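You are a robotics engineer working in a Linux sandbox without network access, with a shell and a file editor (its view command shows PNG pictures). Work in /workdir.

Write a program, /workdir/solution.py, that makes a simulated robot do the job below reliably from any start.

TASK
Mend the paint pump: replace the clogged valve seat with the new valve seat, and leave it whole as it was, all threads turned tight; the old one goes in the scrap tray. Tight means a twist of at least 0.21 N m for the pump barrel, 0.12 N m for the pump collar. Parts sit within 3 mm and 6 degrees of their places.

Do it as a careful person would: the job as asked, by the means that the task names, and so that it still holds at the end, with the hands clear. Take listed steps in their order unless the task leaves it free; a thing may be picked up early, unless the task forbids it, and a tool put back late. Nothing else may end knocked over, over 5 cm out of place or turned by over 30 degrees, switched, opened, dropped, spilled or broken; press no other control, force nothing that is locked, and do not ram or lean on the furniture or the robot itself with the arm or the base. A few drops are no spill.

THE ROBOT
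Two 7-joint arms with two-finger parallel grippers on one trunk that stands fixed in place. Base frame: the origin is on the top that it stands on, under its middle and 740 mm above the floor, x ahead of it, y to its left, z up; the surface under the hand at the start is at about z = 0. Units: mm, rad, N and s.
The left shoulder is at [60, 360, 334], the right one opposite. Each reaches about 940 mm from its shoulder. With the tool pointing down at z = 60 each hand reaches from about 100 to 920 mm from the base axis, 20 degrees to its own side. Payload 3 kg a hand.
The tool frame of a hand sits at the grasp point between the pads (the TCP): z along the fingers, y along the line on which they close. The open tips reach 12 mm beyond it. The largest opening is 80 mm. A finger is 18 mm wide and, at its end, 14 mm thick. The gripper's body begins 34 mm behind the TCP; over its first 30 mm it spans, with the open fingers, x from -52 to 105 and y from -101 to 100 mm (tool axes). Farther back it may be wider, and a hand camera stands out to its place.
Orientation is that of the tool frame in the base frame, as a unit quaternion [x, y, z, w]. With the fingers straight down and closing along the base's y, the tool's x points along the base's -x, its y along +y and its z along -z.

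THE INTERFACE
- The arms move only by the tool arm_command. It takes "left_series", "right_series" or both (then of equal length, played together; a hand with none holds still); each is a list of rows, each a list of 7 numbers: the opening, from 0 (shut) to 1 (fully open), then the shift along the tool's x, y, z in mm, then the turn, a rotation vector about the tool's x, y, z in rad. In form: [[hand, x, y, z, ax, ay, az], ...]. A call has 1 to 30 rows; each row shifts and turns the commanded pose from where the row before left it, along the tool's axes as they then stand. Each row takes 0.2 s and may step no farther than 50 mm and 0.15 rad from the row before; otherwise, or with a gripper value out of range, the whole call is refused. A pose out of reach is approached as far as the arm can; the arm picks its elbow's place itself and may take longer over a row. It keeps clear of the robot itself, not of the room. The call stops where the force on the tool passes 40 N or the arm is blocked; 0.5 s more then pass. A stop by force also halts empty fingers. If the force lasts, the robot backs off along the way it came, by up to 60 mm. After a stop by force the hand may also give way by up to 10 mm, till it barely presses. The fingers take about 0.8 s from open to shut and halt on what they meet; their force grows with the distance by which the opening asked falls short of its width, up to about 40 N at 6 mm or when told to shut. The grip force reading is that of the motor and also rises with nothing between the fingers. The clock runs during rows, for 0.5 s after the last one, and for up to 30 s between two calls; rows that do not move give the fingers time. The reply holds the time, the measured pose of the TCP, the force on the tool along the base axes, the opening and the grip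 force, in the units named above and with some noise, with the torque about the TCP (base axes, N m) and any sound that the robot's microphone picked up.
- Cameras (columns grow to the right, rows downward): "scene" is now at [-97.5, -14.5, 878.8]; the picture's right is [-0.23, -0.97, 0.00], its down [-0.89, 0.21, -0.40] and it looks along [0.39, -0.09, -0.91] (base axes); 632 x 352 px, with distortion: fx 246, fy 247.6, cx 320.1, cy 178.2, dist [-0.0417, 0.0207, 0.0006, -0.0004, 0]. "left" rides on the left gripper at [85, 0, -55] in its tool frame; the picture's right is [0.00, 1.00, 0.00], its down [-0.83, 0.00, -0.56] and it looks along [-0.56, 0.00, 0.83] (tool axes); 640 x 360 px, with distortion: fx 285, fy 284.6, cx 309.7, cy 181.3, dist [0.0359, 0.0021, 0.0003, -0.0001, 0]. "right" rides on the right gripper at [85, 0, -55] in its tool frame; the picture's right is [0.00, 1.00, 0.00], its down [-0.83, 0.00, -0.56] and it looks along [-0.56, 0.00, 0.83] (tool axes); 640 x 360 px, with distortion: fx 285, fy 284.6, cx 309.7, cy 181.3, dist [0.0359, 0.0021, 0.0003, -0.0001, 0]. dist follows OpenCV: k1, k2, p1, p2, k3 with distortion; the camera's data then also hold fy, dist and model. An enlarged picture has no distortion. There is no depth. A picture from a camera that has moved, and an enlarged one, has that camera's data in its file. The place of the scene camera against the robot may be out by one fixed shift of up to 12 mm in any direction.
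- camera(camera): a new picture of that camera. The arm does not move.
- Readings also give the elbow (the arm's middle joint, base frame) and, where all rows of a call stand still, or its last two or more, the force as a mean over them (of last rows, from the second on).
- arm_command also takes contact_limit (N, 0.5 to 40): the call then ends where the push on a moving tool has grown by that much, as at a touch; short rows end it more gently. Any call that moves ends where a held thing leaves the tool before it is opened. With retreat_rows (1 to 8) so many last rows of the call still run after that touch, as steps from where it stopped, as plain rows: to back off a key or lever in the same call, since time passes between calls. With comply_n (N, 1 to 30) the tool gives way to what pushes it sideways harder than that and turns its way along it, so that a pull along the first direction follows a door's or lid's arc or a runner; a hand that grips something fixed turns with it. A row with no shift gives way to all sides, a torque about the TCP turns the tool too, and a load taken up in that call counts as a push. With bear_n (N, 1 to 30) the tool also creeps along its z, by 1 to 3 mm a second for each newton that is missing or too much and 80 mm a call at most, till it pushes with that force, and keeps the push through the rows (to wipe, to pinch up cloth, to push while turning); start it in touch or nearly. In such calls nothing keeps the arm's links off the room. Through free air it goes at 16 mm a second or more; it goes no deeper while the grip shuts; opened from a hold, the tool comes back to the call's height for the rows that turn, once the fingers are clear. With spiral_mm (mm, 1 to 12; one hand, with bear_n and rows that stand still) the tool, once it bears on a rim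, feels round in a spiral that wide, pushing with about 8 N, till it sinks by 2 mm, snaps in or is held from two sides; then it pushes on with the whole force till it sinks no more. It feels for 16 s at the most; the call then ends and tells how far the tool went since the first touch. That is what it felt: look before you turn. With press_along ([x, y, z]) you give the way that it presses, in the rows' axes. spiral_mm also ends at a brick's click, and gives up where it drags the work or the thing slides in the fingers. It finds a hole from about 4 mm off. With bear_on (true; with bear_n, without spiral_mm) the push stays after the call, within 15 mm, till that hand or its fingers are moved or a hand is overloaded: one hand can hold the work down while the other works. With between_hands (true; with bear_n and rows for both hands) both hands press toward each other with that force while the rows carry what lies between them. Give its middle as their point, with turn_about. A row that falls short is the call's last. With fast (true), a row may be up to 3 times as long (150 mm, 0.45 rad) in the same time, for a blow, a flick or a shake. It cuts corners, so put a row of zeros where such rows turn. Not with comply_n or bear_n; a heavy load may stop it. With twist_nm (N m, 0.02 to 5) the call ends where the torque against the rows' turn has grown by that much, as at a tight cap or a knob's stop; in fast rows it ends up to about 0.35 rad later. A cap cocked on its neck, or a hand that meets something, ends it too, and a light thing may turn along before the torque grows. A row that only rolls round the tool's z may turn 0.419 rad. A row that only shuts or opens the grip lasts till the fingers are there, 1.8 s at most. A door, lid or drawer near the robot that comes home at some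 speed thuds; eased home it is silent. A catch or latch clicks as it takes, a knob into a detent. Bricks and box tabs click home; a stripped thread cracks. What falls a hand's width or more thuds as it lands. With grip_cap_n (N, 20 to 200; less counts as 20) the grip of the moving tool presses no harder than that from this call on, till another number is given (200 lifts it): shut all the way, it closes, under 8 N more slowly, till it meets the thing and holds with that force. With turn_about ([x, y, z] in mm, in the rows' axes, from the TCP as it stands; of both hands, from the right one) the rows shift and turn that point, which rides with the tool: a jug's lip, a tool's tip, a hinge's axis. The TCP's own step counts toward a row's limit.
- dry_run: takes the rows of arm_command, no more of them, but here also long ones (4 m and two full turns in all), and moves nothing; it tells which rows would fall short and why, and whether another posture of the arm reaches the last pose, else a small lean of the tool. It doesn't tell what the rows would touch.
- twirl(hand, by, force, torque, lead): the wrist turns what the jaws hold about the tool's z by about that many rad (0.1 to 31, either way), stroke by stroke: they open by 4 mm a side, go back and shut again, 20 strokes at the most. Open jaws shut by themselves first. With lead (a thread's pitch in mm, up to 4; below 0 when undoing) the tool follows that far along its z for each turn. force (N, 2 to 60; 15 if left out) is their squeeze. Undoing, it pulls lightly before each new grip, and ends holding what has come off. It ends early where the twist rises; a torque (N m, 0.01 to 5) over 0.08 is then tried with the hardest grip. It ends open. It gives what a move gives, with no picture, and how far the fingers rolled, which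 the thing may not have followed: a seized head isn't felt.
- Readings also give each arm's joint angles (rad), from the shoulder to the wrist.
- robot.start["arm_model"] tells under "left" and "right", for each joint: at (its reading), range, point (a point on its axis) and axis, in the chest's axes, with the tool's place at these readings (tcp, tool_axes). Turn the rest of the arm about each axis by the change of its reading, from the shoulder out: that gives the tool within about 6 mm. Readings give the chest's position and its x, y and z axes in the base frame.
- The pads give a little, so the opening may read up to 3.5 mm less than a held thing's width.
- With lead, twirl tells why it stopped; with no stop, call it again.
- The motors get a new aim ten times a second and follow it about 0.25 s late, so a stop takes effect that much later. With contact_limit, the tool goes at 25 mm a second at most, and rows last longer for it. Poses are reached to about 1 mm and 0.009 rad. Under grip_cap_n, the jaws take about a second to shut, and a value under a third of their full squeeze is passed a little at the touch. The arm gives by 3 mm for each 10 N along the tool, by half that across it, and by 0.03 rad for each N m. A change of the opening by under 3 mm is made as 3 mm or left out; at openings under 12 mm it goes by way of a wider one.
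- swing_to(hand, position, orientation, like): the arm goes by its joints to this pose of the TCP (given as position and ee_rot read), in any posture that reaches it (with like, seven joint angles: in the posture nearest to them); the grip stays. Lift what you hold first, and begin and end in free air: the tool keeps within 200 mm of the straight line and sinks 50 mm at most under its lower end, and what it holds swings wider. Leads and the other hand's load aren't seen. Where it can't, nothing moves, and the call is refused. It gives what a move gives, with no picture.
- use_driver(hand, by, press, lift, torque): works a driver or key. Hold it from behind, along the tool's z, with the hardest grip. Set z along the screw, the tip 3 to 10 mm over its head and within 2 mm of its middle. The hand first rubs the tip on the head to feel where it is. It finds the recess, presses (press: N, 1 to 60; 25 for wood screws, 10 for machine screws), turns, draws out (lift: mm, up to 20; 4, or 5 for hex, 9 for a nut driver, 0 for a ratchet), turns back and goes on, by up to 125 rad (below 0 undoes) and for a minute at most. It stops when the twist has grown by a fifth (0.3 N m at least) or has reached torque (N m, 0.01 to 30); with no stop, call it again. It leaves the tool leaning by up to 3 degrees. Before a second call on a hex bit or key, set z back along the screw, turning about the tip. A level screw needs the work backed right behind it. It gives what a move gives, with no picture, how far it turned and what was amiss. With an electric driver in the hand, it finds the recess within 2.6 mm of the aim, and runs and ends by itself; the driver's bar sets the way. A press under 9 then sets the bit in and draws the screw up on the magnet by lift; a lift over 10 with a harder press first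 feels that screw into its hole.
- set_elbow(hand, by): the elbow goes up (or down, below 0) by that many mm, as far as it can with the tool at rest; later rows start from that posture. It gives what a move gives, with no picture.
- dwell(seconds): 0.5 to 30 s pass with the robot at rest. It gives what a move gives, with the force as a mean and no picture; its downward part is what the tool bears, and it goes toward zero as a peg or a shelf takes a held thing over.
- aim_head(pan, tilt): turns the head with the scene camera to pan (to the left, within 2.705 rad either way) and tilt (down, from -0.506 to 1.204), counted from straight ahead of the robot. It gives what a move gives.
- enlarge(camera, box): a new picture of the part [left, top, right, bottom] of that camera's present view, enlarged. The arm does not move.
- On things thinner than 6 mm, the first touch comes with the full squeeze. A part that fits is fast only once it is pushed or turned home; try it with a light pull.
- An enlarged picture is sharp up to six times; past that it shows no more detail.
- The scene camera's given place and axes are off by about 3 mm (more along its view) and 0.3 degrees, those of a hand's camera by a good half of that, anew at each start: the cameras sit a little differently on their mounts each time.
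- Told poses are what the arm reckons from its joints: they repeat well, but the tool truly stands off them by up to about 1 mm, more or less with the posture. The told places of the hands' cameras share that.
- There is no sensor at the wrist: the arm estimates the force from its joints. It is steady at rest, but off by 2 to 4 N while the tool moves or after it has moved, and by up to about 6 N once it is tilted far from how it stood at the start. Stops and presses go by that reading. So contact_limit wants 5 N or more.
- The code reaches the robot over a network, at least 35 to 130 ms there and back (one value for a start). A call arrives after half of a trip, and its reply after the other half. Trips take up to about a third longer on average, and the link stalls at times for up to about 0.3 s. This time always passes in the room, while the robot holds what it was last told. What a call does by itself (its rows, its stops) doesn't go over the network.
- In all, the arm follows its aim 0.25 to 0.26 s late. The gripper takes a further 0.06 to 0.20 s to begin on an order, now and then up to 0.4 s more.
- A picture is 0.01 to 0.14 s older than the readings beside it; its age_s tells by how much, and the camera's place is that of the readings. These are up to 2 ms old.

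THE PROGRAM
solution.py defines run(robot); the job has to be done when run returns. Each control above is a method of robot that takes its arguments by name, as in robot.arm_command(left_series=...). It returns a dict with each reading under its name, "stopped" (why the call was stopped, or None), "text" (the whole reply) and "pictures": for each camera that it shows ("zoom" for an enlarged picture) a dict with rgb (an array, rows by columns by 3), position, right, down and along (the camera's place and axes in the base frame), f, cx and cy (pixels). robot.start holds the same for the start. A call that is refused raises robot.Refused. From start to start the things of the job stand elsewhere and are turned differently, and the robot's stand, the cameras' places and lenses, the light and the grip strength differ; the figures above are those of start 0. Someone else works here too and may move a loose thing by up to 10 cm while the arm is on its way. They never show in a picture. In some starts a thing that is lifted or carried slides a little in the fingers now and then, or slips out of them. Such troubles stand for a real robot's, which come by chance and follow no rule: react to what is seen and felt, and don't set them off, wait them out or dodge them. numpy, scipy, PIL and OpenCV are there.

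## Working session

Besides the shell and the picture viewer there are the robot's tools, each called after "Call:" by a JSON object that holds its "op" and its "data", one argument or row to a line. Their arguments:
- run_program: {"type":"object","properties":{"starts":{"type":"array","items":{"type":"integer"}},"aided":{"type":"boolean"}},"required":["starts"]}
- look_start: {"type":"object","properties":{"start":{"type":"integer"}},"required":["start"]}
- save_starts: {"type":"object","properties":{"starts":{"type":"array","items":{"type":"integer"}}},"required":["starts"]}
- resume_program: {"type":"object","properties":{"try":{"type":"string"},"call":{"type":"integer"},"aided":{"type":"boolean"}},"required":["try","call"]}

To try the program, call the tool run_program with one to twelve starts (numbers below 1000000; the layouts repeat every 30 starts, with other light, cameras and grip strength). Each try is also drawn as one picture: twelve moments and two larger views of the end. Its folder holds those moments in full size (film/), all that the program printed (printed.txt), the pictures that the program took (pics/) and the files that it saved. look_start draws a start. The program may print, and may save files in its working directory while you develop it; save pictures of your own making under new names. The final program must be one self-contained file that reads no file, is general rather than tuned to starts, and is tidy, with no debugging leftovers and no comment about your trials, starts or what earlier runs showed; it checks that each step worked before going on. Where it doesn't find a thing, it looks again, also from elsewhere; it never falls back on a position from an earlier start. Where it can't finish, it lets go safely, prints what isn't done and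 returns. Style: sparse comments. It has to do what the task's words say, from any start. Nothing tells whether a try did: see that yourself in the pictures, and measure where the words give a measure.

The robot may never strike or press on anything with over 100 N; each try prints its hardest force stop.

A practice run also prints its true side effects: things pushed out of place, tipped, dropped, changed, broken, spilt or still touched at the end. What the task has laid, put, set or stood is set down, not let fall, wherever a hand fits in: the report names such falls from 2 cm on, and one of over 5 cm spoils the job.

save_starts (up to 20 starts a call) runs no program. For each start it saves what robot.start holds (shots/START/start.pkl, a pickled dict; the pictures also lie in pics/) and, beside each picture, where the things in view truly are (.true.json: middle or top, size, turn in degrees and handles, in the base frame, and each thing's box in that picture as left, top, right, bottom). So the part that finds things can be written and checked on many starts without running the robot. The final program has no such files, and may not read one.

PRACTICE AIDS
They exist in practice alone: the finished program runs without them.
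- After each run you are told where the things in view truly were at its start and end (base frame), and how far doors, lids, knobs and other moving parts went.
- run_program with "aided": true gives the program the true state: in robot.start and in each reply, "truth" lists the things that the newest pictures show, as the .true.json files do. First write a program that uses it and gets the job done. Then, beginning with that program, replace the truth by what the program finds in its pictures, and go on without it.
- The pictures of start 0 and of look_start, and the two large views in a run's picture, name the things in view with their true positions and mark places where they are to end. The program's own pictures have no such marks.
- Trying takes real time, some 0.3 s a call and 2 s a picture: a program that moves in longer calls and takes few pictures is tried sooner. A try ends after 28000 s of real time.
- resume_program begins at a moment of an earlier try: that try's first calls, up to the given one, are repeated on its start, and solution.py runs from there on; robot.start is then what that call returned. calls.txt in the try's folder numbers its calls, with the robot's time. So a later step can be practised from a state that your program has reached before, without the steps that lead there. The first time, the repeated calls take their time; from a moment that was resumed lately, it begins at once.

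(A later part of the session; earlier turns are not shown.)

```bash
cd /workdir && cat dev/p6_world.py
```

```text
SIDES = np.arange(24) * TAU / 24


class Part:
    """A part of the pump, with its foot at `level` when fitted.

    It is held by the stretch `band` of its height, where it is `width` wide. It can rest at the `tilts`,
    and shows its `colour` on the stretch `mark`.
    """

    def __init__(self, name, solid, level, band, width, tilts, colour=None, mark=None):
        self.name, self.solid, self.level, self.band, self.width = name, solid, level, band, width
        self.tilts, self.colour, self.mark = np.radians(tilts), colour, mark or (0, solid.height)
        self.body, self.fitted, self.last_seen = None, True, np.zeros(3)

    def forget(self):
        if self.body:
            self.last_seen = self.body.foot
        self.body, self.fitted = None, False


class Workplace:
    """Where things are, and the ways to find that out."""

    def __init__(self, robot):
        self.robot = robot
        self.arms = [Arm(robot, name) for name in ('left', 'right')]
        self.scene = Camera(robot, 'scene')
        self.tub, self.tub_place, self.tray, self.leaflet, self.bare = None, None, None, [], None
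        self.bounds = [MAST, TABLE]
        self.painted, self.yaw, self.nozzle, self.first_nozzle = None, 0.0, None, None
        self.old = Part('old seat', SEAT, 136, (12.3, 19), 18, (0, 58, 90, 112, 180), BROWN)
        self.new = Part('new seat', SEAT, 136, (12.3, 19), 18, (0, 58, 90, 112, 180), YELLOW)
        self.poppet = Part('poppet', POPPET, 150, (7.3, 16), 15, (0, 90, 180))
        self.cage = Part('cage', CAGE, 147, (13.8, 25.5), 25, (0, 90, 180), BLUE)
        self.spring = Part('spring', SPRING, 174, (12, 29), 20, (0, 90))
        self.barrel = Part('barrel', BARREL, BOSS, (56, 78), 38, (0, 90), TEAL, (104, 132))
        self.head = Part('head', HEAD, 256, (5, 23), 36, (0,))
        self.parts = [self.barrel, self.head, self.old, self.new, self.cage, self.spring, self.poppet]
        self.new.fitted = False

    def home(self, part):
        return Body(part.solid, self.tub.at(part.level))

    def fit_in(self, *parts):
        for part in parts:
            part.body, part.fitted = self.home(part), True

    def set_tub(self, foot):
        before, self.tub = self.tub, Body(TUB, foot)
        for part in self.parts:
            if part.fitted:
                self.fit_in(part)
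            elif part.body and part.body.foot[2] > LID - 5:
                part.body = part.body.moved(foot - before.foot)

    def set_loose_barrel(self, body):
        self.barrel.body, self.head.body = body, Body(HEAD, body.at(SUNK), body.axes)

    def ground(self, point):
        """The point of the lid, the tray or the table under a point."""
        if norm((point - self.tub.foot)[:2]) < 79:
            return at_height(point, LID)
        return at_height(point, TRAY_FLOOR * self.in_tray(at_height(point, 10)))

    def in_tray(self, point):
        return bool(self.tray) and tray_slab(*self.tray).gap(point) < -2

    def spout(self):
        if self.head.body and self.head.body.upright() and self.nozzle is not None:
            return [Slab([(0, 60), (-5, 5), (6, 24)], self.head.body.foot, turn(UP * self.nozzle))]
        return []

    def things(self, *but):
        things = [Body(BASE, arm.base) for arm in self.arms] + STAND + self.leaflet
        things += [part.body for part in self.parts if part.body and part not in but]
        if self.tub:
            things += [self.tub, Body(POT, self.tub.foot)]
        if self.tray:
            things += [tray_slab(*self.tray, (x, y, (0, 28))) for x, y in (
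                ((-65, 65), (47, 50)), ((-65, 65), (-50, -47)), ((62, 65), (-50, 50)), ((-65, -62), (-50, 50)))]
        return things if self.head in but else things + self.spout()

    def obstacles(self, arm, *but):
        """What is in an arm's way while the other one rests."""
        return self.things(*but) + self.bounds + [a.at_rest for a in self.arms if a is not arm]

    def withdraw(self, *arms):
        for arm in arms:
            if norm(arm.p - arm.rest[:3]) > 20:
                others = [a.bulk(a.joints) for a in self.arms if a is not arm]
                if not arm.travel(arm.rest, self.things() + self.bounds + others):
                    raise Failed(f'the {arm.name} arm finds no way back')
                arm.tuck_elbow()

    def reach(self, arm, pose):
        """Go to a pose if there is a clear way."""
        self.withdraw(*(a for a in self.arms if a is not arm))
        return arm.travel(pose, self.obstacles(arm))

    def travel(self, arm, pose):
        if not self.reach(arm, pose):
            raise Failed(f'the {arm.name} arm finds no clear way')

    def look(self, arm, point, radius):
        """A picture by an arm's camera, or by the scene camera if there is no arm."""
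        view = arm.look(point, radius) if arm else self.scene.enlarge(point, radius)
        view.blockers += self.things()
        return view

    def overview(self):
        return self.look(None, np.array([330.0, 0, 0]), 480)

    def vantage(self, point, distances, *but):
        """Bring a hand camera to where it has a free view of a point; gives that arm, or None."""
        things, target, options = self.things(*but), point + disc(12, 6), []
        for arm, distance, side, tilt in product(self.arms, distances, SIDES[::2], (0, 0.3)):
            axes, lens = tool_down(side, tilt), arm.camera.frame
            eye = point - axes @ lens.axes[:, 2] * distance
            pose = pose_at(eye - axes @ lens.eye, side, tilt)
            hidden = np.any([thing.hides(target, eye) for thing in things], 0).mean()
            effort = norm(pose[:3] - arm.p) / 200 + abs(wrap(side - arm.pose[3])) / 2
            options.append((30 * hidden + distance / 25 + 8 * tilt + effort, arm, pose))
        for _, arm, pose in sorted(options, key=lambda o: o[0]):
            if arm.room([pose], arm.hull(80), self.obstacles(arm)) > 25 and self.reach(arm, pose):
                return arm
        return None

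    def inspect(self, point, radius, *but):
        return self.look(self.vantage(point, np.array([150, 220, 320, 420]) + radius, *but), point, radius)

    def survey(self):
        """Find the pump, and measure the cameras against it."""
        whole = TUB.carrying(BARREL, BOSS).carrying(HEAD, self.head.level)
        close = self.spot_tub(whole)
        seen = self.tub.foot
        views = [view for arm in self.arms for view in self.calibrate(arm, whole)]
        self.tub_place = self.tub.foot
        shift = self.scene.mount + np.r_[(self.tub.foot - seen) @ close.told_axes, 0, 0, 0]
        self.scene.mount = shift + fit(lambda x: [(close.remount(shift + x), Body(whole, self.tub.foot))],
                                       [4, 4, 8, 0.003, 0.003, 0.003], (3, 2, 1.5, 1, 1))
        self.scene.set_white([close.remount(self.scene.mount)], self.tub)
        self.nozzle = self.first_nozzle = nozzle_heading(views, self.head.body)
        LOG('scene mount', self.scene.mount, 'nozzle', self.nozzle)  # debug
        if self.nozzle is None:
            raise Failed('the nozzle is not in sight')
        for view in views:
            view.blockers += self.things()
        self.painted = sum(lid_paint(view, self.tub) for view in views) > 0
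        self.new.last_seen = self.tub.foot

    def spot_tub(self, solid):
        """Find the tub with the scene camera; gives a close picture of it."""
        self.withdraw(*self.arms)
        for pan, tilt in ((0, 1.1), (0.5, 1.0), (-0.5, 1.0), (0, 0.8)):
            self.robot.aim_head(pan=pan, tilt=tilt)
            self.scene.take_frame()
            LOG.tag = 'wide'  # debug
            foot = find_tub(self.overview())
            if foot is not None:
                close = self.scene.enlarge(foot + UP * 170, 120)
                before = self.tub
                self.set_tub(place(close, Body(solid, foot), 20)[0].foot)
                if before is None or norm(self.tub.foot - before.foot) > 20:
                    self.tub_place = self.tub.foot
                if before is None:
                    # The arms keep out of the room behind the work.
                    self.bounds.append(Slab([(400, 2000), (-2000, 2000), (0, 2000)], self.tub.foot))
                return close
        raise Failed('the tub is not in sight')

    def calibrate(self, arm, whole):
        """Fit the camera's seat on its mount to pictures of the pump from all round."""
        middle = bearing(self.tub.foot - arm.base) - np.sign(arm.lines[0][2]) * arm.limits[6].mean()
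        views = []
        for turned, back, height, tilt in ((-2.3, 0, 325, 0), (-0.8, -40, 370, 0), (0.8, 0, 325, 0.5), (2.3, 0, 325, 0)):
            side = middle + turned
            if self.reach(arm, pose_at(self.tub.at(height) + back * toward(side), side, tilt)):
                LOG.tag = 'cal'  # debug
                views.append(arm.look(self.tub.at(200), 85))
        if len(views) < 2:
            raise Failed(f'the {arm.name} hand cannot look at the pump')
        pump = Body(whole, np.mean([place(view, Body(whole, self.tub.foot), 25)[0].foot for view in views], 0))
        x = fit(lambda x: [(view.remount(x[:6]), pump.moved([*x[6:], 0])) for view in views],
                [2, 2, 3, 0.004, 0.004, 0.004, 3, 3], (4, 3, 2, 1.2, 0.8, 0.5, 0.5))
        pump = pump.moved([*x[6:], 0])
        LOG('cal', arm.name, x[:3], 1000 * x[3:6], pump.foot, np.array([v.remount(x[:6]).match(pump)[0] for v in views]))  # debug
        if min(view.remount(x[:6]).match(pump)[0] for view in views) < 0.35:
            raise Failed('the pump does not look as it should')
        arm.camera.mount = x[:6]
        self.set_tub(pump.foot)
        arm.camera.set_white(views, self.tub)
        arm.centre_fingers()
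        return views

    def find_furniture(self):
        self.withdraw(*self.arms)
        self.tray, self.leaflet = None, []
        LOG.tag = 'wide'  # debug
        self.bare = self.overview()
        leaflet = find_leaflet(self.bare)
        self.leaflet = leaflet_slabs(*leaflet) if leaflet else []
        self.tray = next(filter(None, (find_tray(view) for _, view in self.lookouts(self.tub.foot, False))), None)
        LOG('leaflet', leaflet, 'tray', self.tray)  # debug
        if self.tray is None:
            raise Failed('the scrap tray is not in sight')

    def sight_tub(self, view, radius=5):
        tub, score = place(view, self.tub, radius)
        LOG('   tub', tub.foot[:2], round(score, 2), LOG.truth('paint tub'))  # debug
        if score < 0.4:
            raise Failed('the tub is not where it was')
        self.set_tub(tub.foot)

    def sight_yaw(self, view):
        """How far the tub has turned since it was last seen."""
        yaw = lid_turn(self.painted, lid_paint(view, self.tub))
        if yaw is None:
            raise Failed('the paint on the lid is not in sight')
        change, self.yaw = wrap(yaw - self.yaw), yaw
        return change

    def sight_nozzle(self):
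        """How far the head is turned from the way it pointed on the tub."""
        self.nozzle = None
        LOG.tag = 'nozzle'  # debug
        arm = self.vantage(self.tub.at(240), (230, 270), *self.parts)
        view = self.look(arm, self.tub.at(215), 95)
        self.sight_tub(view, 8)
        head, score = on_axis(view, self.head.body, np.arange(-3, 3.1, 0.5), 1.0)
        self.nozzle = nozzle_heading([view], head)
        if self.nozzle is None or score < 0.35:
            raise Failed('the head is not as it should be')
        view.blockers += self.spout()
        self.sight_yaw(view)
        LOG('   nozzle', np.degrees([self.nozzle, self.yaw, self.first_nozzle]), head.foot - self.tub.foot, round(score, 2), LOG.truth('pump head'))  # debug
        return wrap(self.nozzle - self.yaw - self.first_nozzle)

    def likeness(self, view, part, body):
        score = view.match(body)[0]
        if part.colour:
            across = disc(0.7 * part.solid.radius, 2) @ body.axes.T
            inner = np.vstack([body.at(h) + across for h in np.linspace(*part.mark, 5)])
            score *= np.clip(view.sample(view.mask(part.colour), inner).mean() / 0.45, 0, 1)
        return score

    def identify(self, view, part, point, radius):
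        """The part's best resting pose with its mark near a point of the ground, and its score."""
        step, pivot, tries = np.clip(radius / 10, 1, 2.5), np.mean(part.mark), []
        shifts = disc(radius, step)
        for tilt in part.tilts:
            for heading in np.arange(0, TAU, min(0.26, 9 / part.solid.height)) if np.sin(tilt) > 0.1 else [0.0]:
                scores = view.match(resting(part.solid, pivot, point, tilt, heading), shifts, step)
                tries.append((scores.max(), tilt, heading, point + shifts[scores.argmax()]))
        tries.sort(key=lambda t: -t[0])
        found = []
        for k, (_, tilt, heading, spot) in enumerate(tries):
            if k < 6 or np.sin(tilt) < 0.1:
                def posed(x):
                    return resting(part.solid, pivot, spot + [*x[:2], 0], tilt, heading + x[2])

                body = posed(fit(lambda x: [(view, posed(x))], [1.5, 1.5, 0.15], (1.5 * step, step, 0.7, 0.45, 0.35)))
                found.append((body, self.likeness(view, part, body)))
        LOG('   identify', part.name, point, [(round(np.degrees(lean(b.axes))), round(s, 2)) for b, s in sorted(found, key=lambda t: -t[1])[:4]])  # debug
        return max(found, key=lambda t: t[1])

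    def lookouts(self, near, close=True):
        """Pictures from one place after another, each with the arm that took it."""
        self.withdraw(*self.arms)
        if close:
            yield None, self.look(None, self.ground(near), 170)
        yield None, self.overview()
        for point in at_height(near, 0) + np.vstack([ring(6) * 150, ring(8) * 340]):
            if 60 < point[0] < 700:
                arm = self.vantage(self.ground(point), (400, 480))
                yield arm, self.look(arm, self.ground(point), 400)

    def patches(self, view, part):
        """Points of the ground where the picture has a patch that might be the part."""
        mask = view.mask(part.colour) if part.colour else view.contrast(60 * view.scale(self.tub.foot))
        _, _, stats, centres = cv2.connectedComponentsWithStats(mask.astype(np.uint8))
        for area, pixel in zip(stats[1:, 4], centres[1:]):
            for level, height in product((LID, 0), (115, 20) if part is self.barrel else (10,)):
                point = view.on_level(pixel, level + height)
                ground, size = self.ground(point), area / view.scale(point) ** 2 / part.solid.radius ** 2
                if (0.4 < size < 16 and abs(ground[2] - level) < 9 and -100 < point[0] < 760 and abs(point[1]) < 650
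                        and view.sees(point + disc(6, 3)).mean() > 0.6):
                    yield ground

    def search(self, part):
        near, size = part.last_seen, 20 + part.solid.height
        for arm, view in self.lookouts(near):
            found = []
            for point in sorted(self.patches(view, part), key=lambda p: norm((p - near)[:2]))[:8]:
                LOG.tag = 'search ' + part.name  # debug
                found.append(self.identify(self.look(arm, point + UP * size / 4, size), part, point, size / 3.5))
                if found[-1][1] > 0.6:
                    break
            for body, score in sorted(found, key=lambda t: -t[1])[:2]:
                if score > 0.3:
                    part.body, point = body, self.ground(body.at(np.mean(part.mark)))
                    LOG.tag = 'inspect ' + part.name  # debug
                    view = self.inspect(body.middle(), 0.8 * size, part)
                    close = self.identify(view, part, point, 10)
                    if close[1] > score - 0.2 or score < 0.7:
                        body, score = close
                    part.body = body if score > 0.45 else None
                    LOG('found', part.name, body.middle(), round(np.degrees(lean(body.axes))), round(score, 2), LOG.part(part))  # debug
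                    if part.body:
                        return view
        raise Failed(f'the {part.name} is not to be found')

    def sight_parked(self, view):
        body, score = place(view, self.barrel.body, 12)
        LOG('   parked', body.foot, round(score, 2), LOG.truth('pump barrel', 'pump head'))  # debug
        if score < 0.35:
            self.barrel.forget()
            self.head.forget()
            raise Failed('the barrel is not where it was')
        self.set_loose_barrel(body)
        if body.upright():
            self.nozzle = nozzle_heading([view], self.head.body) or self.nozzle
            LOG('   nozzle', self.nozzle and np.degrees(self.nozzle))  # debug

    def sight_stack(self, view, parts):
        """Look, from the top down, whether these parts are in their places on the tub's neck."""
        covered = False
        for part in reversed(parts):
            view.blockers = [b for b in view.blockers if getattr(b, 'solid', None) is not part.solid]
            if not covered:
                body, _ = on_axis(view, self.home(part), np.arange(0, 16, 0.5), 0.8)
                score, sunk = self.likeness(view, part, body), norm(body.foot - self.home(part).foot) < 3
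                LOG('   stack', part.name, body.foot - self.home(part).foot, np.degrees(lean(body.axes)).round(), round(score, 2), LOG.part(part))  # debug
                part.body, part.fitted = Body(part.solid, body.foot), sunk
                if score < 0.45:
                    part.forget()
                else:
                    view.blockers.append(part.body)
                covered = part.fitted and part is not self.spring

    def take_stock(self):
        """Look afresh at what is on the tub's neck."""
        self.withdraw(*self.arms)
        if self.barrel.body is None or self.barrel.fitted:
            view = self.scene.enlarge(self.tub.at(190), 90)
            _, score = on_axis(view, self.home(self.barrel), np.arange(0, 12, 0.5), 1.0)
            LOG('   barrel on the tub', score)  # debug
            if score > 0.4:
                self.fit_in(self.barrel, self.head)
                self.sight_nozzle()
            else:
                self.barrel.forget()
                self.head.forget()
                self.nozzle = None
                self.sight_parked(self.search(self.barrel))
        if not self.barrel.fitted:
            LOG.tag = 'stock'  # debug
            view = self.inspect(self.tub.at(165), 55, *(p for p in self.parts if p.fitted))
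            self.sight_tub(view, 8)
            seat = self.old if self.old.fitted or self.old.body is None else self.new
            stack = [p for p in (seat, self.poppet, self.cage, self.spring) if p.fitted or p.body is None]
            self.sight_stack(view, stack)

    def find_lost(self):
        for part in self.parts:
            if part is self.spring and part.body is None and self.cage.body.upright():
                LOG.tag = 'spring on cage'  # debug
                body = Body(SPRING, self.cage.body.at(part.level - self.cage.level))
                body, score = place(self.inspect(body.middle(), 40, self.cage), body, 2.5)
                part.body = body if score > 0.45 else None
                LOG('   spring on the cage', score)  # debug
            if part.body is None:
                self.search(part)

    def lid_spots(self):
        others = [p.body.middle() for p in self.parts if p.body and not p.fitted]
        gaps = [(min([90, *(norm(s - o) for o in others)]), s) for s in self.tub.at(LID) + 54 * ring(8)]
        return [(0.05 * gap, spot) for gap, spot in gaps if gap > 45]

    def bare_spots(self, margin):
        """Patches of table with nothing near them, the handiest first."""
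        spots = grid((140, 640, 30), (-420, 481, 30), (0.0, 1))
        spots = spots[np.min([thing.gap(spots + UP * 15) for thing in self.things()], 0) > margin]
        wanted = np.array([self.tray[0], *(p.body.foot for p in self.parts[2:] if p.body and p.body.foot[2] < 60)])
        crowding = np.maximum(260 - np.linalg.norm(spots[:, None] - wanted, axis=2).min(1), 0)
        colour = np.median(self.bare.sample(self.bare.rgb, disc(200, 15) + self.tub.foot), 0)
        for spot in spots[np.argsort(np.linalg.norm(spots - self.tub.foot, axis=1) + 2 * crowding)]:
            patch = spot + disc(50, 10)
            tone = np.log((self.bare.sample(self.bare.rgb, patch) + 5) / (colour + 5))
            if np.mean((np.ptp(tone, axis=1) < 0.12) & (np.abs(tone[:, 1]) < 0.3) & self.bare.sees(patch + UP)) > 0.9:
                yield spot

    def table_spots(self):
        return [(0.0, spot) for spot in islice(self.bare_spots(130), 0, 16, 4)]
```

```bash
cd /workdir && sed -n 1,420p dev/p7_job.py
```

```text
SIDEWAYS = np.radians(65)
UNDER_COLLAR, CAP = 67.0, SUNK + HEAD.height


def in_hand(body, p, axes):
    return Body(body.solid, (body.foot - p) @ axes, axes.T @ body.axes)


def in_room(held, p, axes):
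    return Body(held.solid, p + axes @ held.foot, axes @ held.axes)


def upright_tilt(held):
    """The tool's tilt at which a held body stands upright."""
    return float(np.arctan2(held.axes[0, 2], -held.axes[2, 2]))


def carry_pose(held, point, side, tilt=None):
    """The pose in which a held body rests on a point; upright unless the tool's tilt is given."""
    tilt = upright_tilt(held) if tilt is None else tilt
    body = in_room(held, np.zeros(3), tool_down(side, tilt))
    return pose_at(point - (body.foot if body.upright() else at_height(body.middle(), body.skin()[:, 2].min())),
                   side, tilt)


def top_grip(body, band, floor, side, tilt, ground):
    """The pose with most of the band on the pads, the fingers above the ground and the body's height `floor`."""
    axes = tool_down(side, tilt)
    places = body.at(np.mean(band)) - grid((-9, 9.1, 0.5), (0, 1), (0, 12, 0.25)) @ axes.T
    tips = places[:, None] + np.array([(9, 0, 12), (-9, 0, 12), (10, 0, -34), (-10, 0, -34)]) @ axes.T
    free = (tips[..., 2] > ground + 1.5).all(1) & ((tips - body.foot) @ body.axes[:, 2] > floor).all(1)
    held = (np.array([body.at(h) for h in np.linspace(*band, 9)]) - places[:, None]) @ axes
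    inside = np.minimum(np.maximum(9 - np.abs(held[..., 0]), 0), np.maximum(12 - held[..., 2], 0)).mean(1)
    inside = free * (inside - 0.01 * np.abs(held[:, 4, 0]))
    return pose_at(places[inside.argmax()], side, tilt) if inside.max() > 1.6 else None


def side_grip(point, side, back=0.0, tilt=SIDEWAYS):
    """The pose that takes the barrel at a point of its axis, or stands `back` from there."""
    return backed(pose_at(point + back * toward(side), side, tilt), 3)


class Hands(Workplace):
    """Picking up, carrying and setting down."""

    def __init__(self, robot):
        super().__init__(robot)
        self.hand, self.held, self.carried = None, None, []

    def load(self):
        return in_room(self.held, self.hand.p, self.hand.axes)

    def riders(self, part):
        spring, cage = self.spring.body, self.cage.body
        on_cage = spring and cage and cage.upright() and norm(spring.foot - cage.at(27)) < 5
        return [self.spring] if part is self.cage and on_cage else []

    @staticmethod
    def clearance(arm, width, poses, obstacles):
        """Room for the hand; the finger tips may come closer to things than the rest of it."""
        hull = arm.hull(width + 14)
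        tips = hull[:, 2] > -14
        points = hull[tips] @ tool_down(*poses[-1][3:]).T + poses[-1][:3]
        gap = min(o.gap(points).min() for o in obstacles)
        return gap - 1 if gap < -1 else min(arm.room(poses, hull[~tips], obstacles) - 4, 12 if gap > 0.3 else gap - 1)

    def puts(self, arm, held, width, tilt, spots, obstacles, least=0.0):
        """Ways to bring a held body to one of the spots (a merit and a point), with the tool at a tilt."""
        for (merit, point), side in product(spots, SIDES):
            pose = carry_pose(held, point, side, tilt)
            room = self.clearance(arm, width, [backed(pose, 45), shifted(pose, UP * 45), pose], obstacles)
            if room > least:
                yield room + merit - abs(wrap(side - arm.pose[3])), point, side

    def grips(self, part, tilt, rest):
        """Grips with the tool at a tilt: the pose, the part's width there, and the tilt that leaves it at `rest`."""
        body, change = part.body, lean(part.body.axes) - rest
        heading, ground = bearing(body.axes[:, 2]), self.ground(body.middle())[2]
        band, floor = part.band, part.band[0]
        if not body.upright():
            band, floor = np.array([0.3, 0.7]) * part.solid.height, 1.5 if rest < 0.4 else -np.inf
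        if np.sin(lean(body.axes)) < 0.1:
            ways = product(SIDES, (1, -1) if change > 0.1 else (0,))
        elif change > 0.1:
            ways = ((heading + np.pi, 1), (heading, -1))
        else:
            ways = product(heading + SIDES[::6], (0,))
        for side, sense in ways:
            pose = top_grip(body, band, floor, side, tilt, ground)
            if pose is not None:
                width = part.width if body.upright() else np.ptp(body.skin() @ toward(side + np.pi / 2))
                yield pose, width, tilt + sense * change

    def grasps(self, part, spots, rest):
        """The ways to take a part that also let it be put on one of the spots, the best first."""
        riders, options = self.riders(part), []
        others = [thing for thing in self.things(part, *riders) if thing is not self.tub]
        height = part.solid.height + 22 * len(riders) + 22
        for tilt in (0.0,) if riders else (0, 0.15, -0.15, 0.3, -0.3, 0.45, -0.45, -0.53, 0.6, 0.72, 0.82):
            if sum(o[0] > 10 - 12 * abs(tilt) for o in options) > 1:
                break
            for arm in self.arms:
                obstacles, can_put = self.obstacles(arm, part, *riders), {}
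                for pose, width, last_tilt in self.grips(part, tilt, rest):
                    hover = shifted(pose, UP * height) if part.fitted else backed(pose, height)
                    room = self.clearance(arm, width, [hover, pose], obstacles)
                    if room > 0 and last_tilt not in can_put:
                        held = in_hand(part.body, pose[:3], tool_down(*pose[3:]))
                        can_put[last_tilt] = any(self.puts(arm, held, width, last_tilt, spots, obstacles))
                    if room > 0 and can_put[last_tilt]:
                        eye = hover[:3] + tool_down(*hover[3:]) @ arm.camera.frame.eye
                        hidden = np.any([thing.hides(part.body.skin(), eye) for thing in others], 0).mean()
                        turning = abs(wrap(pose[3] - arm.pose[3])) if norm(arm.p - arm.rest[:3]) > 20 else 3
                        merit = room - 12 * abs(tilt) - turning - 12 * hidden * (not part.fitted)
                        options.append((merit, arm, pose, hover, width, last_tilt))
        return [o[1:] for o in sorted(options, key=lambda o: -o[0])]

    def take(self, part, spots, rest=0.0):
        """Pick a part up; gives the tool's tilt for setting it down, or None if it cannot be reached."""
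        for arm, pose, hover, width, last_tilt in self.grasps(part, spots, rest)[:8]:
            if self.reach(arm, hover):
                break
        else:
            return None
        LOG('PLAN', part.name[:3], arm.name[0], np.degrees([*pose[3:], last_tilt]).round())  # debug
        arm.open(width + 14)
        LOG.tag = 'take ' + part.name  # debug
        parts, planned = [part, *self.riders(part)], part.body.foot
        view = self.look(arm, part.body.at(8), 42)
        if part.fitted:
            self.sight_tub(view)
        score = self.follow(view, parts, 2 if part.fitted else 12)
        LOG('take', part.name, part.body.middle(), round(score, 2), LOG.part(part))  # debug
        if score > 0.35 and norm(part.body.foot - planned) < 6:
            pose, hover = (shifted(p, part.body.foot - planned) for p in (pose, hover))
            arm.go(hover, hover + 0.8 * (pose - hover), step=15)
            arm.go(pose, step=4)
            arm.settle(pose)
            if abs(arm.shut() - width) < 3:
                LOG.tag = 'gripped ' + part.name; before = part.body.foot  # debug
                self.follow(self.look(arm, part.body.at(10), 30), parts, 2.5)
                LOG('   gripped', (part.body.foot - before) @ arm.axes, arm.width)  # debug
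                self.lift(arm, parts, (hover - pose)[:3])
                return last_tilt
        for p in parts:
            p.forget()
        raise Failed(f'the {part.name} is not where it was')

    @staticmethod
    def follow(view, parts, radius):
        """Correct the place of a part, and of what rides on it; gives how well it matches."""
        body, score = place(view, parts[0].body, radius)
        shift = body.foot - parts[0].body.foot
        for part in parts if score > 0.35 else ():
            part.body = part.body.moved(shift)
        return score

    def lift(self, arm, parts, way):
        self.hand, self.held, self.carried = arm, in_hand(parts[0].body, arm.p, arm.axes), parts
        arm.load = np.vstack([in_hand(p.body, arm.p, arm.axes).skin() for p in parts])
        arm.held_width = arm.width
        for part in parts:
            part.forget()
        if arm.nudge(12 * unit(way)) or arm.nudge(way - 12 * unit(way), 12):
            raise Failed(f'the {parts[0].name} does not lift')

    def sight_held(self, view):
        """Find whether the part has slid or swung in the fingers."""
        arm, part, known = self.hand, self.carried[0], self.load()
        view.blockers += [Body(p.solid, known.at(p.level - part.level), known.axes) for p in self.carried[1:]]
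        across, ahead, waist = arm.axes[:, 1], np.cross(arm.axes[:, 1], UP), np.mean(part.band)
        shifts = grid((-1.5, 1.6, 0.5), (-np.ptp(part.band) - 2, 1, 0.5)) @ [ahead, UP]
        tries = []
        for tilt in np.arange(-0.3, 0.31, 0.06):
            body = known.moved([0, 0, 0], across * tilt, waist)
            scores = view.match(body, shifts, 0.4) - 0.03 * np.abs(shifts @ ahead) - 0.2 * abs(tilt)
            tries.append((scores.max(), body.moved(shifts[scores.argmax()])))
        found = [(view.match(known)[0] + 0.12, known)]
        for bonus, first in ((0.05, known), (0, max(tries, key=lambda t: t[0])[1])):
            def posed(x):
                return first.moved(x[:3] @ [ahead, UP, across], across * x[3], waist)

            body = posed(fit(lambda x: [(view, posed(x))], [0.2, 1.5, 0.2, 0.03], (1.0, 0.7, 0.5, 0.35, 0.3)))
            found.append((view.match(body)[0] + bonus, body))
        body = max(found, key=lambda t: t[0])[1]
        LOG('   held', part.name, (body.foot - known.foot) @ np.c_[ahead, across, UP], 'tilt', round(np.degrees(upright_tilt(in_hand(body, arm.p, arm.axes)) - upright_tilt(self.held)), 1), np.array([f[0] for f in found]))  # debug
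        self.held = in_hand(body, arm.p, arm.axes)
        view.blockers.append(body)

    def carry(self, spots, height, tilt):
        """Bring what is held over the best of the spots; gives that point, and the side and tilt for the tool."""
        arm = self.hand
        options = self.puts(arm, self.held, arm.width, tilt, spots, self.obstacles(arm), -2)
        for _, point, side in sorted(options, key=lambda o: -o[0])[:8]:
            if self.reach(arm, carry_pose(self.held, point + UP * height, side, tilt)):
                if lean(self.load().axes) < 0.1 and abs(tilt) < 0.85:
                    LOG.tag = 'carried ' + self.carried[0].name  # debug
                    self.sight_held(self.look(arm, self.load().at(8), 34))
                    tilt = upright_tilt(self.held)
                return point, side, tilt
        raise Failed(f'there is no room to set the {self.carried[0].name} down')

    def lower(self, level, past, force):
        """Go straight down to a touch, `past` the level at most; gives how far above it the load ends."""
        def above():
            return self.load().skin()[:, 2].min() - level

        for _ in range(4):
            before = above()
            touched = self.hand.nudge(-UP * (before + past), 1.5, contact_limit=force)
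            if not touched or above() < 1.8 or before - above() < 1.5:
                break
        return above()

    def release(self, body, way):
        arm, part = self.hand, self.carried[0]
        for p in self.carried:
            p.body = Body(p.solid, body.at(p.level - part.level), body.axes)
        self.hand = None
        arm.open(arm.width + 14.5)
        arm.nudge(way * (part.solid.height + 22 * len(self.carried)), 10)

    def touch_down(self, point, side, tilt):
        """Lower what is held on to a point under it; gives its pose there."""
        self.hand.go(carry_pose(self.held, point + UP * 15, side, tilt), step=8)
        above = self.lower(point[2], 28, 5)
        LOG('set down', self.carried[0].name, round(above, 1))  # debug
        if not -26 < above < 13:
            raise Failed(f'the {self.carried[0].name} does not meet the ground where it should')
        body = self.load().moved(-UP * above)
        return Body(body.solid, at_height(body.foot, point[2])) if body.upright() else body

    def land(self, *way):
        self.release(self.touch_down(*way), -self.hand.axes[:, 2])

    def set_down(self, part, spots, rest=0.0):
        """Move a part to one of the spots; False if it cannot be reached."""
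        tilt = self.take(part, spots, rest)
        if tilt is not None:
            self.land(*self.carry(spots, 40, tilt))
        return tilt is not None

    def neck_grips(self):
        """The arms and sides from which the tub can be taken by its neck."""
        return [(arm, side) for arm, side in product(self.arms, SIDES[::2]) for pose in [pose_at(self.tub.at(150), side)]
                if self.clearance(arm, 31, [shifted(pose, UP * 45), pose], self.obstacles(arm)) > -3]

    def make_room(self, part):
        """Slide the tub away from a part that no hand gets at. Screwing the barrel on draws it back."""
        start, grips = self.tub.foot, self.neck_grips()
        around = [thing for thing in self.things() if thing.gap(self.tub.at(LID - 8)[None]) > 78]
        places = [self.tub_place + way for far in (40, 70) for way in
                  sorted(far * ring(12), key=lambda w: -norm(self.tub_place + w - part.body.foot))[:5]]
        for foot in places if grips and part.body.foot[2] < 60 else ():
            wall = np.vstack([foot + 79 * ring(24) + UP * z for z in (10, 60, 115)])
            if norm(foot - start) < 15 or min(thing.gap(wall).min() for thing in around) < 10:
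                continue
            self.set_tub(foot)
            helps = self.grasps(part, self.table_spots(), lean(part.body.axes))
            ways = [grip for grip in self.neck_grips() if grip in grips] if helps else []
            self.set_tub(start)
            for arm, side in ways:
                if self.reach(arm, pose_at(self.tub.at(195), side)):
                    return self.slide_tub(arm, pose_at(self.tub.at(150), side), foot - start)

    def slide_tub(self, arm, pose, way):
        LOG('PLAN slide', arm.name[0], way[:2].round())  # debug
        arm.open(45)
        arm.go(pose, step=10)
        arm.settle(pose, 0.6)
        if abs(arm.shut() - 30) < 4:
            arm.go(shifted(pose, way), step=3)
        arm.open(45)
        self.set_tub(at_height(arm.p, 0))
        arm.nudge(UP * 60, 10)

    def stand_up(self, part):
        """Put a fallen part on its foot; where one grip will not do, turn it part of the way or move it first."""
        for _ in range(5):
            slant = lean(part.body.axes)
            if part.body.upright():
                return
            aims = [(rest, self.lid_spots() + self.table_spots()) for rest in (0.0, 0.15)]
            rests = [t + 0.25 for t in part.tilts[1:] if t < slant - 0.5] + [slant - 1.15] * (slant > 2.5)
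            aims += product(rests, [self.table_spots()])
            if not any(self.set_down(part, spots, rest) for rest, spots in aims + [(slant, self.table_spots())]):
                break
            part.forget()
            self.search(part)
        self.make_room(part)
        raise Failed(f'the {part.name} cannot be stood up')

    def set_aside(self, part):
        if not self.set_down(part, self.lid_spots()) and not self.set_down(part, self.table_spots()):
            self.make_room(part)
            raise Failed(f'the {part.name} cannot be reached')

    def fetch(self, part, point, height):
        """Bring a part over a point, by way of the lid if no hand can do that in one go."""
        spots = [(0.0, point)]
        tilt = self.take(part, spots, lean(part.body.axes))
        if tilt is None:
            self.stand_up(part)
            self.set_aside(part)
            tilt = self.take(part, spots)
        if tilt is None:
            raise Failed(f'the {part.name} cannot be brought to its place')
        return self.carry(spots, height, tilt)

    def scrap(self, part):
        point, side, tilt = self.fetch(part, at_height(self.tray[0], TRAY_FLOOR), 40)
        LOG.tag = 'tray'  # debug
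        arm = self.hand
        view, floor = self.look(arm, point, 60), point + disc(40, 4)
        view.blockers.append(self.load())
        red = view.sample(view.mask(RED), floor)[view.sees(floor)]
        LOG('   tray', len(red), red.mean())  # debug
        if red.sum() < 0.8 * len(red):
            raise Failed('the scrap tray is not where it was')
        self.land(point, side, tilt)
        LOG.tag = 'scrapped'  # debug
        score = self.follow(self.look(arm, part.body.middle(), 40), [part], 8)
        LOG('   scrapped', score, LOG.part(part))  # debug
        if score < 0.35:
            part.forget()
            raise Failed(f'the {part.name} did not stay where it was put')

    def insert(self, part):
        self.stand_up(part)
        entry = max([NECK] + [p.level + p.solid.height for p in self.parts if p.fitted])
        _, side, _ = self.fetch(part, self.tub.at(part.level), entry - part.level + 28)
        arm, parts = self.hand, self.carried
        for aside in (0, 0, 1, -1, 1j, -1j, 2, -2):
            arm.go(carry_pose(self.held, self.tub.at(entry + 4), side), step=8)
            LOG.tag = 'over ' + part.name  # debug
            view = self.look(arm, self.tub.at((entry + 150) / 2), 42)
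            self.sight_held(view)
            self.sight_tub(view)
            aim = self.tub.at(entry + 2) + 0.8 * turn(UP * side) @ [aside.real, aside.imag, 0]
            arm.settle(carry_pose(self.held, aim, side), 0.35, self.held.foot)
            above = self.lower(part.level, 3, 7)
            LOG('insert', part.name, round(above, 1), self.load().foot - self.tub.foot)  # debug
            if above < 2.5:
                break
            arm.nudge(UP * (entry + 8 - part.level - above), 3)
        else:
            raise Failed(f'the {part.name} does not go into its place')
        self.release(self.home(part), UP)
        self.fit_in(*parts)
        LOG.tag = 'after ' + part.name  # debug
        view = self.look(arm, parts[-1].body.at(3), 48)
        self.sight_tub(view)
        self.sight_stack(view, parts)
        if not all(p.fitted for p in parts):
            raise Failed(f'the {part.name} does not sit right')


class Job(Hands):
    """The work on the barrel, and the order of it all."""

    def __init__(self, robot):
        super().__init__(robot)
        self.wrench, self.last, self.span = None, 0.0, 0.0
        self.rise, self.tight, self.cap = 0.0, False, None

    def plan_strokes(self):
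        """Choose the arm, and the widest arc round the pump that its hand can sweep."""
        options, point, step = [], self.tub.at(BOSS + UNDER_COLLAR), np.radians(10)
        points = [point] + [at_height(self.tub_place, point[2])] * (norm(self.tub.foot - self.tub_place) > 10)
        for arm, last in product(self.arms, np.arange(36) * TAU / 36):
            hull, obstacles = arm.hull(58), self.obstacles(arm, *self.parts)
            ways = [side_grip(p + UP * up, last, back) for p in points
                    for up, back in ((90, 0), (90, 75), (0, 75), (0, 0))]
            if arm.room(ways, hull, obstacles, 0.2) < 14:
                continue
            joints, count = arm.solve(ways[-1]), 0
            while count < 15:
                poses = [side_grip(p, last - step * (count + 1)) for p in points]
                if arm.room(poses, hull, obstacles, 0.25, joints) < 14:
                    break
                joints, count = arm.solve(poses[0], joints), count + 1
            under_nozzle = abs(wrap(last - self.first_nozzle)) < 1.5
            merit = count / (1 + 2 * under_nozzle) - 0.002 * norm(point + 200 * toward(last) - arm.base)
            options.append((merit, arm, last, step * count))
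        self.wrench, self.last, self.span = max(options, key=lambda o: o[0], default=[0] * 4)[1:]
        if self.span < 0.5:
            raise Failed('there is no room to turn the barrel')
        LOG('PLAN strokes', self.wrench.name[0], np.degrees([self.last, self.span]).round())  # debug

    def at_barrel(self, rise=0.0, back=75.0):
        return side_grip(self.tub.at(BOSS + UNDER_COLLAR + rise), self.last, back)

    def orbit(self, pose, angle, pitch=0.0):
        """Poses that swing the given one round the pump's axis; slowly if they follow the thread."""
        spoke = pose[:3] - self.tub.foot
        return [pose_at(self.tub.at(pitch * a / TAU) + turn(UP * a) @ spoke, pose[3] + a, pose[4])
                for a in np.linspace(0, angle, int(np.ceil(abs(angle) / (0.092 if pitch else 0.135))) + 1)]

    def sight_barrel(self):
        """How far the barrel stands above its seat, and how far the tub has turned. The head goes with the tub."""
        LOG.tag = 'barrel'  # debug
        view = self.look(self.wrench, self.tub.at(185), 75)
        self.sight_tub(view, 15)
        barrel, score = on_axis(view, self.home(self.barrel), np.arange(-1, 16, 0.5), 0.2)
        LOG('   barrel', barrel.foot - self.tub.at(BOSS), round(score, 2), LOG.truth('pump barrel', 'pump collar', 'pump head'))  # debug
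        if score < 0.4:
            raise Failed('the barrel is not on the tub')
        along = self.sight_yaw(view)
        self.nozzle += along
        return barrel.foot[2] - BOSS, along

    def approach_barrel(self):
        self.travel(self.wrench, self.at_barrel())
        self.wrench.open(58)
        seen, _ = self.sight_barrel()
        if abs(seen - self.rise) > 1.5:
            self.rise = max(seen, 0)

    def wind(self, angle, press):
```

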